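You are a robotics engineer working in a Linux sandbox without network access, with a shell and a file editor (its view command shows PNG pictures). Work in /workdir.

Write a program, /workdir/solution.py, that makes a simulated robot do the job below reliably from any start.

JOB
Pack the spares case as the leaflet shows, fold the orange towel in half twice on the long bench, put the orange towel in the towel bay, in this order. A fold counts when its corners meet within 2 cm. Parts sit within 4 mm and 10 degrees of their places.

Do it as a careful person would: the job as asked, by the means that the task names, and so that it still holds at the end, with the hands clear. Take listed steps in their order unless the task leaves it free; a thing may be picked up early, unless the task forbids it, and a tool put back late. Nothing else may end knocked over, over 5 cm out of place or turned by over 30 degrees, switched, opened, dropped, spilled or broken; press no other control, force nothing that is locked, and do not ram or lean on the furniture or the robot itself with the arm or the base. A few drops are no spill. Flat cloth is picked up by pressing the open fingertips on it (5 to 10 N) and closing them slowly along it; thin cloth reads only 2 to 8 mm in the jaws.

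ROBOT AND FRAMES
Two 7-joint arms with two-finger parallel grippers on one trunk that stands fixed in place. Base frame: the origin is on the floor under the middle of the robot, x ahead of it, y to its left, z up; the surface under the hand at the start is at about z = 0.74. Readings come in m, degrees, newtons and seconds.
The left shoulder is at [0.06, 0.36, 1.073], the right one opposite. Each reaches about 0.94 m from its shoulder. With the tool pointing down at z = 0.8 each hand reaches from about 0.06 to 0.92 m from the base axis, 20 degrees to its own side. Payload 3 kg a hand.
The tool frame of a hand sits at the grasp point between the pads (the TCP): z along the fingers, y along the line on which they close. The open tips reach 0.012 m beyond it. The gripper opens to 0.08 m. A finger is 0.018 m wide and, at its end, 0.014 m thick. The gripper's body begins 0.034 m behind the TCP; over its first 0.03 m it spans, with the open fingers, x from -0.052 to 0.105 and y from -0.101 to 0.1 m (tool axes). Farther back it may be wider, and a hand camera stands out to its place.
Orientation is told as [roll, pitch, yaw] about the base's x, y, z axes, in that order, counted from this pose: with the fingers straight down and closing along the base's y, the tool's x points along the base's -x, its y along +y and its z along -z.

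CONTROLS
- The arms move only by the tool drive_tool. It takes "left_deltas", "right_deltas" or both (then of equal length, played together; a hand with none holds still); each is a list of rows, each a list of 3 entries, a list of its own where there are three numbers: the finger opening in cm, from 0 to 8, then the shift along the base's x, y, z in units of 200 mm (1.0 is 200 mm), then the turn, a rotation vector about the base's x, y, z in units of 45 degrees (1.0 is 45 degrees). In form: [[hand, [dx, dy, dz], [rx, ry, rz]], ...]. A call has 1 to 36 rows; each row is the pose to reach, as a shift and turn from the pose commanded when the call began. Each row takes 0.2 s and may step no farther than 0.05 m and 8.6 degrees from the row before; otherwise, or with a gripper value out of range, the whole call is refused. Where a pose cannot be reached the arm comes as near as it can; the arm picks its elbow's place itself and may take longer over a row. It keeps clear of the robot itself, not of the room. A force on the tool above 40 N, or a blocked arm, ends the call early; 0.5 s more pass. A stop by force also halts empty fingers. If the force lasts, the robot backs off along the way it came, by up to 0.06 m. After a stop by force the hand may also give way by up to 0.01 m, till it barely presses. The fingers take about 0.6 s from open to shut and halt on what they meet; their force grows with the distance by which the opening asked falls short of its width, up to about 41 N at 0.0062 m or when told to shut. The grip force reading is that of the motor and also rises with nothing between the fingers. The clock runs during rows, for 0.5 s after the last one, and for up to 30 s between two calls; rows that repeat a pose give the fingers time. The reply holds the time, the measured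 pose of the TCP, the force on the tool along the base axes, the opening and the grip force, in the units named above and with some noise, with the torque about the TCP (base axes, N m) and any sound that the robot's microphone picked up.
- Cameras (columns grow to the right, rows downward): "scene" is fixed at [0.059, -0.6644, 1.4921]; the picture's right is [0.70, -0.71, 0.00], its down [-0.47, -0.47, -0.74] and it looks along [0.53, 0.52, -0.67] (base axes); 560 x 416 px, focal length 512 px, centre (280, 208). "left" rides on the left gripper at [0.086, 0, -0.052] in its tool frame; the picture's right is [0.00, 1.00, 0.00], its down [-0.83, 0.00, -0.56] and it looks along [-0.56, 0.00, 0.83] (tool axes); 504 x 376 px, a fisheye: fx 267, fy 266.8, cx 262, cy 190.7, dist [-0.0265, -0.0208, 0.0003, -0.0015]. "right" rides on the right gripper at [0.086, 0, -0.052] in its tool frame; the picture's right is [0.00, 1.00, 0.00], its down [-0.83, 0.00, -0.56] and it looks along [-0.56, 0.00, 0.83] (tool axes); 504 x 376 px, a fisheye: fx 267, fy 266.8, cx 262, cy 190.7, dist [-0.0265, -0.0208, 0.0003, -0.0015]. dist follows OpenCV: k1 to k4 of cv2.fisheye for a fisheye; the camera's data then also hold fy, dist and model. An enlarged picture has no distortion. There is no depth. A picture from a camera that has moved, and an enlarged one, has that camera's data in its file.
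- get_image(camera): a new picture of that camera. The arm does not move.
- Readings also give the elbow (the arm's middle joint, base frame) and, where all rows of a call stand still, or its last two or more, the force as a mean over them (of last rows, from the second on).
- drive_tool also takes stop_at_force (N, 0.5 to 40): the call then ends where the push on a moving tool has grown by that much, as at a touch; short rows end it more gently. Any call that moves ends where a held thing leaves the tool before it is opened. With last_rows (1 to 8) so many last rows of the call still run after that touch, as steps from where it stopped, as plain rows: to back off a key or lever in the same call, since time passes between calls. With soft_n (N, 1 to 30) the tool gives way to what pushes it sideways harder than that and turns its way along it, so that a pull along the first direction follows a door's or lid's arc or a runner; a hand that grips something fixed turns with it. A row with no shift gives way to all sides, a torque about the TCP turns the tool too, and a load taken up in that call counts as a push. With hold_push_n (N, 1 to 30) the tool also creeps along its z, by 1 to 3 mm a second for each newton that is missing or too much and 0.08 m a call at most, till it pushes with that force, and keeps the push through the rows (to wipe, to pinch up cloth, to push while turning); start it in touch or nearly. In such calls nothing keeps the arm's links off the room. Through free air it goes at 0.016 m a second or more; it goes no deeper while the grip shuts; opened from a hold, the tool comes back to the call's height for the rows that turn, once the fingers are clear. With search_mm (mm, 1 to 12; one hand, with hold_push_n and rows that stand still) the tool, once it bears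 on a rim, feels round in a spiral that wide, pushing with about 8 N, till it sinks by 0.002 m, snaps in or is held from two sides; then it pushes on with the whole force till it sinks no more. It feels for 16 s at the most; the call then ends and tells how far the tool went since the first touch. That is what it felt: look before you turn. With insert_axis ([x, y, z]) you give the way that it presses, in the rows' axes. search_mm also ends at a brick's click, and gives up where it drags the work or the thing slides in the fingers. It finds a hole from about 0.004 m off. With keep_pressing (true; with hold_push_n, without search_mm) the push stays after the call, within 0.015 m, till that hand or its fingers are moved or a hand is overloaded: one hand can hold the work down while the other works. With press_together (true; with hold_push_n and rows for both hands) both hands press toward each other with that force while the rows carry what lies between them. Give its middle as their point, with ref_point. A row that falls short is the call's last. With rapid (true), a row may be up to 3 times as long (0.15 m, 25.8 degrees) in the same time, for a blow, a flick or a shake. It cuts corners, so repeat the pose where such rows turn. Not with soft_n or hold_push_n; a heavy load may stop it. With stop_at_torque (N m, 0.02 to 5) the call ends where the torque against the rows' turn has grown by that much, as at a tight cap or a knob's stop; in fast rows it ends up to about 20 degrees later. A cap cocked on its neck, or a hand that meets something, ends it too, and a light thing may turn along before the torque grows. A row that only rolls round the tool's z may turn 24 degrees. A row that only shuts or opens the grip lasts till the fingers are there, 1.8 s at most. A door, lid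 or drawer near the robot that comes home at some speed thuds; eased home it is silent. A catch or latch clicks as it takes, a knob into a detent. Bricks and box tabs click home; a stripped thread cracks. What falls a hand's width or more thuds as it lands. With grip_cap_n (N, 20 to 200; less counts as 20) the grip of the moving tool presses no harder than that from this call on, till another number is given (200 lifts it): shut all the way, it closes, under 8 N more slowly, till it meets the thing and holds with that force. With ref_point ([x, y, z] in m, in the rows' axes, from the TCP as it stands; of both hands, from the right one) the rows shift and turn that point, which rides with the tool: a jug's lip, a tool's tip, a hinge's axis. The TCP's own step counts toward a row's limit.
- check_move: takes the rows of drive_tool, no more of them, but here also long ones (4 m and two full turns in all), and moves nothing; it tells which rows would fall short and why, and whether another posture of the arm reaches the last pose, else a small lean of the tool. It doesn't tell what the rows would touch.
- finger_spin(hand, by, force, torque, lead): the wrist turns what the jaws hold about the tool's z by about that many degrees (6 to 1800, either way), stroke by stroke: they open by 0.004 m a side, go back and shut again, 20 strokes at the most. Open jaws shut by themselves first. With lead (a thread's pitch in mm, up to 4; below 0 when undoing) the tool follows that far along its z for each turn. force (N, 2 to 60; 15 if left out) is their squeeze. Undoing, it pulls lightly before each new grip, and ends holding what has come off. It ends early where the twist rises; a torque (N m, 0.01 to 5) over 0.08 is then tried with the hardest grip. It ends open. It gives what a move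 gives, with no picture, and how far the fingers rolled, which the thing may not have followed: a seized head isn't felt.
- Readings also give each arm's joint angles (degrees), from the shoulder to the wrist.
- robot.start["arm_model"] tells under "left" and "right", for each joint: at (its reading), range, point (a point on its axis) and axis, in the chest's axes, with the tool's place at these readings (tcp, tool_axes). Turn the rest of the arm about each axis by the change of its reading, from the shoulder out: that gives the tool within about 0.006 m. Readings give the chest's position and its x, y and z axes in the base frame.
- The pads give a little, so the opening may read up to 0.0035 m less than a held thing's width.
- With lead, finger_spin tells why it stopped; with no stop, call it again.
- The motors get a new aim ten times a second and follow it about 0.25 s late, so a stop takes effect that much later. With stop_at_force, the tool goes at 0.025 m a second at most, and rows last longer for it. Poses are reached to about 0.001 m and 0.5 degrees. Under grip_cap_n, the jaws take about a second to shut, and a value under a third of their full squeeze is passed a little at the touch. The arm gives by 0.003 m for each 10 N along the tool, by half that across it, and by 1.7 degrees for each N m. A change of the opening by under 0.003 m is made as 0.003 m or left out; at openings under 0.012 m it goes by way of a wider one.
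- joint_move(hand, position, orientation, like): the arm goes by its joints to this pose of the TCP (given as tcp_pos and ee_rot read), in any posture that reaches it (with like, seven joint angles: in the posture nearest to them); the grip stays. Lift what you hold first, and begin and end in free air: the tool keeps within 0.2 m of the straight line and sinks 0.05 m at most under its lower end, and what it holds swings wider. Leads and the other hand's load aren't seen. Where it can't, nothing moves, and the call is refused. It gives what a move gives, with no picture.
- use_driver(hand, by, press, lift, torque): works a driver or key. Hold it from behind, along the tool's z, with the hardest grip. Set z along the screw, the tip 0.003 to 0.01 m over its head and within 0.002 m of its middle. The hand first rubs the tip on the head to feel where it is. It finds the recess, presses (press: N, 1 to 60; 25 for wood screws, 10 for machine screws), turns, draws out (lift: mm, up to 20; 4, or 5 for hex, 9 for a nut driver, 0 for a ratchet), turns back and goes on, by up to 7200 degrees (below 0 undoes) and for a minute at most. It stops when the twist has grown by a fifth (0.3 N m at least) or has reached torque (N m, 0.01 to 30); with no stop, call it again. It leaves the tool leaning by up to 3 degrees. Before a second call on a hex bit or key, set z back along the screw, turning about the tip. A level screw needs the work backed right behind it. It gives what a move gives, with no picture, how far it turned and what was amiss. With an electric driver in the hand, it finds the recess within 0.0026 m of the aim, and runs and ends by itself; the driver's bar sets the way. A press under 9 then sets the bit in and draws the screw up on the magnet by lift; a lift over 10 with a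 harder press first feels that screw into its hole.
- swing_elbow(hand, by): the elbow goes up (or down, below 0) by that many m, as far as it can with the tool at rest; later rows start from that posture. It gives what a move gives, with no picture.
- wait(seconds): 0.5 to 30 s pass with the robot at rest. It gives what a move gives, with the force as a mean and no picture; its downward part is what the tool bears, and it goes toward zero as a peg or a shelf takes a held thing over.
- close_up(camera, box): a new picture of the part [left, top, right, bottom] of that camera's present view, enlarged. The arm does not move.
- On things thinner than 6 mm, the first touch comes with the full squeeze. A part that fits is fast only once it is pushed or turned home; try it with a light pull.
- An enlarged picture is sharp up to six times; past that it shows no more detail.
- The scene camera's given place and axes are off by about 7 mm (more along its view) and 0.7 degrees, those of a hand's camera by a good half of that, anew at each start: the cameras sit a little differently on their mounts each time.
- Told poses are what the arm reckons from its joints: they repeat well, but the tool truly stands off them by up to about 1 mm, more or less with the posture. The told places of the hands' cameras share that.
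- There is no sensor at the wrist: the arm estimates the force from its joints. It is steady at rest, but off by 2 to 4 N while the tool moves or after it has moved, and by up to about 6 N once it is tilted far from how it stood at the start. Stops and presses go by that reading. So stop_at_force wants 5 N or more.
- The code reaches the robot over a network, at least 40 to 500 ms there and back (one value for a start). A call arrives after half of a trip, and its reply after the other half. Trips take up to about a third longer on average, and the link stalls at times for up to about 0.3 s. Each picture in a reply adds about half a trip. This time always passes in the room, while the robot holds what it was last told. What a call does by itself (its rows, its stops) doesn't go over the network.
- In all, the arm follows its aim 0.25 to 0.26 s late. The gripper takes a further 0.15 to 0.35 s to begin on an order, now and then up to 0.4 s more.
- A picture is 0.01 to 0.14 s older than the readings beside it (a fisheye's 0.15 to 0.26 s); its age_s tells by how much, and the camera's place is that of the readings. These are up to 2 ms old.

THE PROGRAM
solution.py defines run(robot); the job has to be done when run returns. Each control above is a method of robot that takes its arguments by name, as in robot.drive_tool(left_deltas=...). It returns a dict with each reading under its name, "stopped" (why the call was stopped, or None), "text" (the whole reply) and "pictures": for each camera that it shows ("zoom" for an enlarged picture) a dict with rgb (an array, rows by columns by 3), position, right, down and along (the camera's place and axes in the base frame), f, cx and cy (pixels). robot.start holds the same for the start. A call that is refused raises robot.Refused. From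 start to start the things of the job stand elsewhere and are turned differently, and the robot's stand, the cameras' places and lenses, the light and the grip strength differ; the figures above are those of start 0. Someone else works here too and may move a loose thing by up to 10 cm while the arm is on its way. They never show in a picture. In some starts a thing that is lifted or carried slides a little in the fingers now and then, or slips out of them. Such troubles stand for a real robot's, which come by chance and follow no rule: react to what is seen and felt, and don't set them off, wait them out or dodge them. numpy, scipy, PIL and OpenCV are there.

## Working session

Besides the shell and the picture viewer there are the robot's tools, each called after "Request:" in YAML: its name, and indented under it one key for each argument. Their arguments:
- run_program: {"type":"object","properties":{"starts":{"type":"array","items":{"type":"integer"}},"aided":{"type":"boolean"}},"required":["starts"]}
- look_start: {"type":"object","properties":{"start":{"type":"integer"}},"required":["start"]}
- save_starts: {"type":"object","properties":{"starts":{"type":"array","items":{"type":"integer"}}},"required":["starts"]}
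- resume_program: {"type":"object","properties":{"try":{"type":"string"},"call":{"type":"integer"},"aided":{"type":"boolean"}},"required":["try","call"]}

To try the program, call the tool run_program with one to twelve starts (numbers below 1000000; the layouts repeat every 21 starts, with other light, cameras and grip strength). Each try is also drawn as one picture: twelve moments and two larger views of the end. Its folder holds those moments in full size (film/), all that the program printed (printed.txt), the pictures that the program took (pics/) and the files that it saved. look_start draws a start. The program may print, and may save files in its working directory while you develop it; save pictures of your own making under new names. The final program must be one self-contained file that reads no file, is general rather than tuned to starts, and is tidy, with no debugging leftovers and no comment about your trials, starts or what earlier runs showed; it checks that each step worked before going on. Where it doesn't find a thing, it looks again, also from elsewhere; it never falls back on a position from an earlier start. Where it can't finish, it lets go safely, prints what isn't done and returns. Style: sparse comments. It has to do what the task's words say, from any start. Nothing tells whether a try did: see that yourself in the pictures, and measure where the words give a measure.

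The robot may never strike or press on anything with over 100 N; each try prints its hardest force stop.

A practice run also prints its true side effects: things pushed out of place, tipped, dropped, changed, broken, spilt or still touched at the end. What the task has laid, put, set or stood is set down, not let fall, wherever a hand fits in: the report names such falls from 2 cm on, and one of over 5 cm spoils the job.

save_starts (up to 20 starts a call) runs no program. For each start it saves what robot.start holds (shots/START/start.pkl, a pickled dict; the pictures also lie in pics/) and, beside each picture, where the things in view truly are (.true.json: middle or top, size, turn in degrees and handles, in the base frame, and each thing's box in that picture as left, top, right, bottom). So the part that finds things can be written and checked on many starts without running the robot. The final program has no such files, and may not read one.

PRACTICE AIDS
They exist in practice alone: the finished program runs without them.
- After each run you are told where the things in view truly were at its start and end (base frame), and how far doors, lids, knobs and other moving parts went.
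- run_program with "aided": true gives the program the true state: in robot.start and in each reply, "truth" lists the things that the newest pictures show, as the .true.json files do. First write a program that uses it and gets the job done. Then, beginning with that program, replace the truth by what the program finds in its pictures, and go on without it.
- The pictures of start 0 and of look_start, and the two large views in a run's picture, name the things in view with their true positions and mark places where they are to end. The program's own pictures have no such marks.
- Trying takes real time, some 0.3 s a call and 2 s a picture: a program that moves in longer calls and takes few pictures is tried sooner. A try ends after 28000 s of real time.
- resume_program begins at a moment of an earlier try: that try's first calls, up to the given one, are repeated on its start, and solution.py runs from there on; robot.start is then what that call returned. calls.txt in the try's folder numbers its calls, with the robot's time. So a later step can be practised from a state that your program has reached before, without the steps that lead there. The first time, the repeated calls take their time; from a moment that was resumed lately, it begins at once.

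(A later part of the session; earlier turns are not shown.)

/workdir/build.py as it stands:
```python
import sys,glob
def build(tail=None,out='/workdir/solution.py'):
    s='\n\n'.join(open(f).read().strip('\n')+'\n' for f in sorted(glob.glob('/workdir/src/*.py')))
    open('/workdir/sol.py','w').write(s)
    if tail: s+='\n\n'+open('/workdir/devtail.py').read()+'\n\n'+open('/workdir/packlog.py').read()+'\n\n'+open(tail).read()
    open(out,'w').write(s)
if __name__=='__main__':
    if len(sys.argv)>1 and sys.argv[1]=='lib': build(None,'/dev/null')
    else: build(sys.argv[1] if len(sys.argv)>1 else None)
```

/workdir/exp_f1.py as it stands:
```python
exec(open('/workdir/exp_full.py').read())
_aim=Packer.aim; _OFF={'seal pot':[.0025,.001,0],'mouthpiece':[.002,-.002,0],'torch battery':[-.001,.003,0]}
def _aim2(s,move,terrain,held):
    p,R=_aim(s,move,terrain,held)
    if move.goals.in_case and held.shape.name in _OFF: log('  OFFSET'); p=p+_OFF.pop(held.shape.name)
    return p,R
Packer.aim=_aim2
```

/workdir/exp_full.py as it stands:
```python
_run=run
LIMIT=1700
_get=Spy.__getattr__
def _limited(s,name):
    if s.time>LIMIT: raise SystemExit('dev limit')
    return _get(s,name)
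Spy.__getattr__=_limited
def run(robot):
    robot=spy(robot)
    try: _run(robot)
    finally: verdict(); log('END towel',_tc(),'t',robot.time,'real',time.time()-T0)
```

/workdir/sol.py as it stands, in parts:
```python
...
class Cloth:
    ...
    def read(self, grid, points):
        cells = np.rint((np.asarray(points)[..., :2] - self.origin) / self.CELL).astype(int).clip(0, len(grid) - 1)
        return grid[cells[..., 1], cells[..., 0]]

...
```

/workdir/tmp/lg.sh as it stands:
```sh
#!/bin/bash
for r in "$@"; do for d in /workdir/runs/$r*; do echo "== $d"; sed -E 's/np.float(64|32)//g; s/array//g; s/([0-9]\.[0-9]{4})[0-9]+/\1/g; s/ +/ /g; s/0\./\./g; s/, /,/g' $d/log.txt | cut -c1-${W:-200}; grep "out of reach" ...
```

Request:
run_program:
  starts: [8,1,10]
  aided: true

```text
start 8: the program crashed; ended at 0 s after 0 calls; force stops 0; side effects: none; picture: runs/057_start8/film.png
truly, at the start (base frame, m): yellow spares case middle [0.636, -0.51, 0.755], turned -179.0 degrees; green grease pot middle [0.572, 0.05, 0.761], turned -25.0 degrees; orange seal pot middle [0.46, 0.073, 0.768], turned -42.0 degrees; blue line spool middle [0.701, 0.188, 0.761], turned -76.0 degrees; teal defog bottle middle [0.621, 0.116, 0.782], turned 69.0 degrees; marker beacon middle [0.701, 0.067, 0.779], turned 116.0 degrees; black valve stopper middle [0.417, 0.219, 0.763], turned 156.0 degrees; brass valve insert middle [0.563, 0.131, 0.76], turned 10.0 degrees; pink mouthpiece middle [0.594, 0.208, 0.767], turned 89.0 degrees; purple torch battery middle [0.478, 0.193, 0.78], turned -77.0 degrees; inflator nipple middle [0.414, 0.175, 0.769], turned -26.0 degrees; orange towel middle [0.655, -0.126, 0.758], its own corners [[0.623, -0.179,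 0.743], [0.562, -0.099, 0.744], [0.608, -0.082, 0.78], [0.781, -0.211, 0.743]], 38% lying open; long bench top [0.749, -0.69, 0.74], turned -90.0 degrees; towel bay top [0.638, -0.592, 0.745], turned -179.0 degrees; spares board middle [0.566, 0.143, 0.748], turned -93.0 degrees
truly, at the end (base frame, m): yellow spares case middle [0.636, -0.51, 0.755], turned -179.0 degrees; green grease pot middle [0.572, 0.05, 0.761], turned -25.0 degrees; orange seal pot middle [0.46, 0.073, 0.768], turned -42.0 degrees; blue line spool middle [0.701, 0.188, 0.761], turned -76.0 degrees; teal defog bottle middle [0.621, 0.116, 0.782], turned 69.0 degrees; marker beacon middle [0.701, 0.067, 0.779], turned 116.0 degrees; black valve stopper middle [0.417, 0.219, 0.763], turned 156.0 degrees; brass valve insert middle [0.563, 0.131, 0.76], turned 10.0 degrees; pink mouthpiece middle [0.594, 0.208, 0.767], turned 89.0 degrees; purple torch battery middle [0.478, 0.193, 0.78], turned -77.0 degrees; inflator nipple middle [0.414, 0.175, 0.769], turned -26.0 degrees; orange towel middle [0.655, -0.126, 0.758], its own corners [[0.623, -0.179, 0.743], [0.562, -0.099, 0.744], [0.608, -0.082, 0.78], [0.781, -0.211, 0.743]], 38% lying open; long bench top [0.749, -0.69, 0.74], turned -90.0 degrees; towel bay top [0.638, -0.592, 0.745], turned -179.0 degrees; spares board middle [0.566, 0.143, 0.748], turned -93.0 degrees
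Traceback (most recent call last):
  File "<string>", line 9, in run
  File "solution.py", line 2470, in spy
    SPY[0]=Spy(robot); return SPY[0]
           ~~~^^^^^^^
  File "solution.py", line 2451, in __init__
    s.r=r; s.start=r.start; s.Refused=r.Refused; s.T={}; s.n=0; s.upd(r.start)
                                                                ~~~~~^^^^^^^^^
  File "solution.py", line 2455, in upd
    s.time=r.get('time_s',getattr(s,'time',0))
                          ~~~~~~~^^^^^^^^^^^^
  File "<string>", line 5, in _limited
  File "<string>", line 5, in _limited
  File "<string>", line 5, in _limited
  [Previous line repeated 990 more times]
RecursionError: maximum recursion depth exceeded

start 1: the program crashed; ended at 0 s after 0 calls; force stops 0; side effects: none; picture: runs/057_start1/film.png
truly, at the start (base frame, m): yellow spares case middle [0.591, -0.452, 0.755], turned -88.0 degrees; green grease pot middle [0.566, 0.153, 0.764], turned -1.0 degrees; orange seal pot middle [0.564, 0.021, 0.755], turned -2.0 degrees; blue line spool middle [0.392, 0.113, 0.759], turned -48.0 degrees; teal defog bottle middle [0.751, 0.107, 0.754], turned -92.0 degrees; marker beacon middle [0.425, 0.216, 0.779], turned -69.0 degrees; black valve stopper middle [0.691, 0.033, 0.754], turned -153.0 degrees; brass valve insert middle [0.678, 0.244, 0.751], turned 164.0 degrees; pink mouthpiece middle [0.554, 0.218, 0.767], turned 84.0 degrees; purple torch battery middle [0.697, 0.151, 0.78], turned -88.0 degrees; inflator nipple middle [0.545, 0.107, 0.769], turned -176.0 degrees; orange towel middle [0.641, -0.125, 0.761], its own corners [[0.598, -0.162, 0.743], [0.564, -0.066, 0.752], [0.622, -0.03, 0.782], [0.74, -0.242, 0.743]], 37% lying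 open; long bench top [0.749, -0.69, 0.74], turned -90.0 degrees; towel bay top [0.673, -0.449, 0.745], turned -88.0 degrees; spares board middle [0.555, 0.14, 0.748], turned -90.0 degrees
truly, at the end (base frame, m): yellow spares case middle [0.591, -0.452, 0.755], turned -88.0 degrees; green grease pot middle [0.566, 0.153, 0.764], turned -1.0 degrees; orange seal pot middle [0.564, 0.021, 0.755], turned -2.0 degrees; blue line spool middle [0.392, 0.113, 0.759], turned -48.0 degrees; teal defog bottle middle [0.751, 0.107, 0.754], turned -92.0 degrees; marker beacon middle [0.425, 0.216, 0.779], turned -69.0 degrees; black valve stopper middle [0.691, 0.033, 0.754], turned -153.0 degrees; brass valve insert middle [0.678, 0.244, 0.751], turned 164.0 degrees; pink mouthpiece middle [0.554, 0.218, 0.767], turned 84.0 degrees; purple torch battery middle [0.697, 0.151, 0.78], turned -88.0 degrees; inflator nipple middle [0.545, 0.107, 0.769], turned -176.0 degrees; orange towel middle [0.641, -0.125, 0.761], its own corners [[0.598, -0.162, 0.743], [0.564, -0.066, 0.752], [0.622, -0.03, 0.782], [0.74, -0.242, 0.743]], 37% lying open; long bench top [0.749, -0.69, 0.74], turned -90.0 degrees; towel bay top [0.673, -0.449, 0.745], turned -88.0 degrees; spares board middle [0.555, 0.14, 0.748], turned -90.0 degrees
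Traceback (most recent call last):
  File "<string>", line 9, in run
  File "solution.py", line 2470, in spy
    SPY[0]=Spy(robot); return SPY[0]
           ~~~^^^^^^^
  File "solution.py", line 2451, in __init__
    s.r=r; s.start=r.start; s.Refused=r.Refused; s.T={}; s.n=0; s.upd(r.start)
                                                                ~~~~~^^^^^^^^^
  File "solution.py", line 2455, in upd
    s.time=r.get('time_s',getattr(s,'time',0))
                          ~~~~~~~^^^^^^^^^^^^
  File "<string>", line 5, in _limited
  File "<string>", line 5, in _limited
  File "<string>", line 5, in _limited
  [Previous line repeated 990 more times]
RecursionError: maximum recursion depth exceeded

start 10: the program crashed; ended at 0 s after 0 calls; force stops 0; side effects: none; picture: runs/057_start10/film.png
truly, at the start (base frame, m): yellow spares case middle [0.541, -0.5, 0.755], turned 154.0 degrees; green grease pot middle [0.505, 0.188, 0.764], turned -163.0 degrees; orange seal pot middle [0.437, 0.019, 0.755], turned -176.0 degrees; blue line spool middle [0.342, 0.073, 0.759], turned 31.0 degrees; teal defog bottle middle [0.7, 0.202, 0.754], turned -88.0 degrees; marker beacon middle [0.615, 0.135, 0.779], turned 48.0 degrees; black valve stopper middle [0.609, 0.081, 0.763], turned -161.0 degrees; brass valve insert middle [0.557, 0.061, 0.76], turned 10.0 degrees; pink mouthpiece middle [0.576, 0.248, 0.751], turned -174.0 degrees; purple torch battery middle [0.695, 0.066, 0.749], turned -13.0 degrees; inflator nipple middle [0.515, 0.068, 0.769], turned 118.0 degrees; orange towel middle [0.604, -0.104, 0.756], its own corners [[0.584, -0.166, 0.743], [0.504, -0.104, 0.757], [0.556, 0.004, 0.743], [0.736, -0.166, 0.776]], 44%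 lying open; long bench top [0.699, -0.69, 0.74], turned -90.0 degrees; towel bay top [0.505, -0.573, 0.745], turned 154.0 degrees; spares board middle [0.505, 0.14, 0.748], turned -90.0 degrees
truly, at the end (base frame, m): yellow spares case middle [0.541, -0.5, 0.755], turned 154.0 degrees; green grease pot middle [0.505, 0.188, 0.764], turned -163.0 degrees; orange seal pot middle [0.437, 0.019, 0.755], turned -176.0 degrees; blue line spool middle [0.342, 0.073, 0.759], turned 31.0 degrees; teal defog bottle middle [0.7, 0.202, 0.754], turned -88.0 degrees; marker beacon middle [0.615, 0.135, 0.779], turned 48.0 degrees; black valve stopper middle [0.609, 0.081, 0.763], turned -161.0 degrees; brass valve insert middle [0.557, 0.061, 0.76], turned 10.0 degrees; pink mouthpiece middle [0.576, 0.248, 0.751], turned -174.0 degrees; purple torch battery middle [0.695, 0.066, 0.749], turned -13.0 degrees; inflator nipple middle [0.515, 0.068, 0.769], turned 118.0 degrees; orange towel middle [0.604, -0.104, 0.756], its own corners [[0.584, -0.166, 0.743], [0.504, -0.104, 0.757], [0.556, 0.004, 0.743], [0.736, -0.166, 0.776]], 44% lying open; long bench top [0.699, -0.69, 0.74], turned -90.0 degrees; towel bay top [0.505, -0.573, 0.745], turned 154.0 degrees; spares board middle [0.505, 0.14, 0.748], turned -90.0 degrees
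Traceback (most recent call last):
  File "<string>", line 9, in run
  File "solution.py", line 2470, in spy
    SPY[0]=Spy(robot); return SPY[0]
           ~~~^^^^^^^
  File "solution.py", line 2451, in __init__
    s.r=r; s.start=r.start; s.Refused=r.Refused; s.T={}; s.n=0; s.upd(r.start)
                                                                ~~~~~^^^^^^^^^
  File "solution.py", line 2455, in upd
    s.time=r.get('time_s',getattr(s,'time',0))
                          ~~~~~~~^^^^^^^^^^^^
  File "<string>", line 5, in _limited
  File "<string>", line 5, in _limited
  File "<string>", line 5, in _limited
  [Previous line repeated 990 more times]
RecursionError: maximum recursion depth exceeded
```

```bash
cd /workdir; sed -i "s/if s.time>LIMIT/if s.__dict__.get('time',0)>LIMIT/" exp_full.py; python3 build.py exp_f1.py; python3 -m pyflakes sol.py 2>&1 | head -5; cat > tmp/names.py <<'E'
# poor man's pyflakes: undefined globals and unused top-level names / methods
import ast,sys,builtins,re
src=open(sys.argv[1]).read(); t=ast.parse(src)
defined=set(dir(builtins))
for n in ast.walk(t):
    if isinstance(n,(ast.FunctionDef,ast.ClassDef)): defined.add(n.name)
    elif isinstance(n,ast.Name) and isinstance(n.ctx,ast.Store): defined.add(n.id)
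    elif isinstance(n,ast.arg): defined.add(n.arg)
    elif isinstance(n,ast.alias): defined.add(n.asname or n.name)
    elif isinstance(n,ast.ExceptHandler) and n.name: defined.add(n.name)
print('undefined',{n.id for n in ast.walk(t) if isinstance(n,ast.Name) and n.id not in defined})
used={n.id for n in ast.walk(t) if isinstance(n,ast.Name) and isinstance(n.ctx,ast.Load)}|{n.attr for n in ast.walk(t) if isinstance(n,ast.Attribute) and isinstance(n.ctx,ast.Load)}
print('unused',[n.name for n in ast.walk(t) if isinstance(n,(ast.FunctionDef,ast.ClassDef)) and n.name not in used and not n.name.startswith('__')],
 {n.id for n in ast.walk(t) if isinstance(n,ast.Name) and isinstance(n.ctx,ast.Store) and n.id not in used and n.id!='_'},
 {n.attr for n in ast.walk(t) if isinstance(n,ast.Attribute) and isinstance(n.ctx,ast.Store) and n.attr not in used})
print('long',[i+1 for i,l in enumerate(src.split('\n')) if len(l)>125])
E
python3 tmp/names.py sol.py
```

```text
python3.13: No module named pyflakes
undefined set()
unused [] set() set()
long [1103, 1291, 1324, 1372, 1428, 1699, 1741, 1767, 2070, 2108, 2110, 2115, 2258]
```

Request:
run_program:
  starts: [8,1,10]
  aided: true

```text
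start 8: the program crashed; ended at 1709 s after 654 calls; force stops 0; side effects: none; picture: runs/058_start8/film.png
truly, at the start (base frame, m): yellow spares case middle [0.636, -0.51, 0.755], turned -179.0 degrees; green grease pot middle [0.572, 0.05, 0.761], turned -25.0 degrees; orange seal pot middle [0.46, 0.073, 0.768], turned -42.0 degrees; blue line spool middle [0.701, 0.188, 0.761], turned -76.0 degrees; teal defog bottle middle [0.621, 0.116, 0.782], turned 69.0 degrees; marker beacon middle [0.701, 0.067, 0.779], turned 116.0 degrees; black valve stopper middle [0.417, 0.219, 0.763], turned 156.0 degrees; brass valve insert middle [0.563, 0.131, 0.76], turned 10.0 degrees; pink mouthpiece middle [0.594, 0.208, 0.767], turned 89.0 degrees; purple torch battery middle [0.478, 0.193, 0.78], turned -77.0 degrees; inflator nipple middle [0.414, 0.175, 0.769], turned -26.0 degrees; orange towel middle [0.655, -0.126, 0.758], its own corners [[0.623, -0.179, 0.743], [0.562, -0.099, 0.744], [0.608, -0.082, 0.78], [0.781, -0.211, 0.743]], 38% lying open; long bench top [0.749, -0.69, 0.74], turned -90.0 degrees; towel bay top [0.638, -0.592, 0.745], turned -179.0 degrees; spares board middle [0.566, 0.143, 0.748], turned -93.0 degrees
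truly, at the end (base frame, m): yellow spares case middle [0.64, -0.511, 0.755], turned -179.0 degrees; green grease pot middle [0.7, -0.468, 0.761], turned -20.0 degrees; orange seal pot middle [0.64, -0.469, 0.765], turned -41.0 degrees; blue line spool middle [0.578, -0.471, 0.758], turned -61.0 degrees; teal defog bottle middle [0.633, -0.412, 0.779], turned 69.0 degrees; marker beacon middle [0.576, -0.414, 0.776], turned 118.0 degrees; black valve stopper middle [0.661, -0.369, 0.764], turned 130.0 degrees; brass valve insert middle [0.611, -0.365, 0.757], turned 11.0 degrees; pink mouthpiece middle [0.695, -0.412, 0.764], turned 1.0 degrees; purple torch battery middle [0.705, -0.363, 0.777], turned -76.0 degrees; inflator nipple middle [0.569, -0.366, 0.766], turned -25.0 degrees; orange towel middle [0.626, -0.129, 0.744], its own corners [[0.761, 0.008, 0.743], [0.732, -0.265, 0.745], [0.489, -0.265, 0.743], [0.52, 0.004, 0.743]], 93% lying open; long bench top [0.749, -0.69, 0.74], turned -90.0 degrees; towel bay top [0.641, -0.593, 0.745], turned -179.0 degrees; spares board middle [0.566, 0.143, 0.748], turned -93.0 degrees; spares leaflet middle [0.929, -0.245, 0.873], turned -95.0 degrees
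Passing over a part for now: the valve stopper is not in sight.
Passing over a part for now: the valve stopper is not in sight.
Passing over a part for now: the valve stopper is not in sight.
dev limit

start 1: the program ran to its end; ended at 853 s after 393 calls; force stops 0; side effects: none; picture: runs/058_start1/film.png
truly, at the start (base frame, m): yellow spares case middle [0.591, -0.452, 0.755], turned -88.0 degrees; green grease pot middle [0.566, 0.153, 0.764], turned -1.0 degrees; orange seal pot middle [0.564, 0.021, 0.755], turned -2.0 degrees; blue line spool middle [0.392, 0.113, 0.759], turned -48.0 degrees; teal defog bottle middle [0.751, 0.107, 0.754], turned -92.0 degrees; marker beacon middle [0.425, 0.216, 0.779], turned -69.0 degrees; black valve stopper middle [0.691, 0.033, 0.754], turned -153.0 degrees; brass valve insert middle [0.678, 0.244, 0.751], turned 164.0 degrees; pink mouthpiece middle [0.554, 0.218, 0.767], turned 84.0 degrees; purple torch battery middle [0.697, 0.151, 0.78], turned -88.0 degrees; inflator nipple middle [0.545, 0.107, 0.769], turned -176.0 degrees; orange towel middle [0.641, -0.125, 0.761], its own corners [[0.598, -0.162, 0.743], [0.564, -0.066, 0.752], [0.622, -0.03, 0.782], [0.74, -0.242, 0.743]], 37% lying open; long bench top [0.749, -0.69, 0.74], turned -90.0 degrees; towel bay top [0.673, -0.449, 0.745], turned -88.0 degrees; spares board middle [0.555, 0.14, 0.748], turned -90.0 degrees
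truly, at the end (base frame, m): yellow spares case middle [0.592, -0.453, 0.755], turned -88.0 degrees; green grease pot middle [0.547, -0.393, 0.761], turned 9.0 degrees; orange seal pot middle [0.55, -0.455, 0.765], turned -41.0 degrees; blue line spool middle [0.553, -0.514, 0.758], turned 55.0 degrees; teal defog bottle middle [0.495, -0.463, 0.779], turned -116.0 degrees; marker beacon middle [0.496, -0.519, 0.776], turned -67.0 degrees; black valve stopper middle [0.446, -0.433, 0.76], turned -64.0 degrees; brass valve insert middle [0.447, -0.483, 0.757], turned 77.0 degrees; pink mouthpiece middle [0.491, -0.398, 0.764], turned 92.0 degrees; purple torch battery middle [0.444, -0.389, 0.777], turned -57.0 degrees; inflator nipple middle [0.447, -0.526, 0.766], turned -174.0 degrees; orange towel middle [0.676, -0.459, 0.761], its own corners [[0.62, -0.509, 0.748], [0.618, -0.517, 0.753], [0.605, -0.521, 0.75], [0.611, -0.523, 0.766]], 26% lying open; long bench top [0.749, -0.69, 0.74], turned -90.0 degrees; towel bay top [0.674, -0.451, 0.745], turned -88.0 degrees
truly, parts that move: door lever turns from 0 (shut) to 40 (open) degrees: -0 at the start, -0 to -0 on the way, -0 at the end
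Done.

start 10: the program crashed; ended at 1703 s after 645 calls; force stops 0; side effects: spares towel is still touched; picture: runs/058_start10/film.png
truly, at the start (base frame, m): yellow spares case middle [0.541, -0.5, 0.755], turned 154.0 degrees; green grease pot middle [0.505, 0.188, 0.764], turned -163.0 degrees; orange seal pot middle [0.437, 0.019, 0.755], turned -176.0 degrees; blue line spool middle [0.342, 0.073, 0.759], turned 31.0 degrees; teal defog bottle middle [0.7, 0.202, 0.754], turned -88.0 degrees; marker beacon middle [0.615, 0.135, 0.779], turned 48.0 degrees; black valve stopper middle [0.609, 0.081, 0.763], turned -161.0 degrees; brass valve insert middle [0.557, 0.061, 0.76], turned 10.0 degrees; pink mouthpiece middle [0.576, 0.248, 0.751], turned -174.0 degrees; purple torch battery middle [0.695, 0.066, 0.749], turned -13.0 degrees; inflator nipple middle [0.515, 0.068, 0.769], turned 118.0 degrees; orange towel middle [0.604, -0.104, 0.756], its own corners [[0.584, -0.166, 0.743], [0.504, -0.104, 0.757], [0.556, 0.004, 0.743], [0.736, -0.166, 0.776]], 44% lying open; long bench top [0.699, -0.69, 0.74], turned -90.0 degrees; towel bay top [0.505, -0.573, 0.745], turned 154.0 degrees; spares board middle [0.505, 0.14, 0.748], turned -90.0 degrees
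truly, at the end (base frame, m): yellow spares case middle [0.543, -0.5, 0.755], turned 154.0 degrees; green grease pot middle [0.618, -0.489, 0.761], turned -159.0 degrees; orange seal pot middle [0.562, -0.463, 0.765], turned -80.0 degrees; blue line spool middle [0.507, -0.436, 0.758], turned 19.0 degrees; teal defog bottle middle [0.582, -0.41, 0.779], turned -113.0 degrees; marker beacon middle [0.53, -0.384, 0.776], turned 52.0 degrees; black valve stopper middle [0.631, -0.38, 0.76], turned -157.0 degrees; brass valve insert middle [0.586, -0.358, 0.757], turned -63.0 degrees; pink mouthpiece middle [0.638, -0.439, 0.764], turned 154.0 degrees; purple torch battery middle [0.668, -0.399, 0.777], turned -134.0 degrees; inflator nipple middle [0.546, -0.339, 0.766], turned 123.0 degrees; orange towel middle [0.571, -0.137, 0.745], its own corners [[0.463, -0.266, 0.743], [0.454, -0.019, 0.743], [0.71, -0.005, 0.743], [0.691, -0.283, 0.743]], 89% lying open; long bench top [0.699, -0.69, 0.74], turned -90.0 degrees; towel bay top [0.506, -0.573, 0.745], turned 154.0 degrees; spares board middle [0.505, 0.14, 0.748], turned -90.0 degrees
dev limit
```

```bash
cd /workdir && ls runs | tail -5 && cat lg.sh && wc -l src/*.py
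```

```text
057_start10
057_start8
058_start1
058_start10
058_start8
#!/bin/bash
# compact log: lg.sh run [from] [to]
sed -e 's/c\[[^]]*\] //; s/ odds 0.00//; s/ sup [0-9.]* |/ |/; s/  */ /g; s/\[ /[/g; s/ \]/]/g' /workdir/runs/$1/log.txt | awk -v a=${2:-0} -v b=${3:-99999} '{n=substr($1,2)+0; if(n>=a&&n<=b) print}' | cut -c1-150
   414 src/00_core.py
    87 src/10_edges.py
    40 src/12_colours.py
    57 src/15_calibrate.py
   205 src/20_shapes.py
    67 src/30_site.py
   195 src/35_survey.py
   253 src/40_finding.py
   217 src/50_planning.py
   318 src/55_packing.py
   125 src/60_cloth.py
   393 src/70_towel.py
    49 src/90_job.py
  2420 total
```

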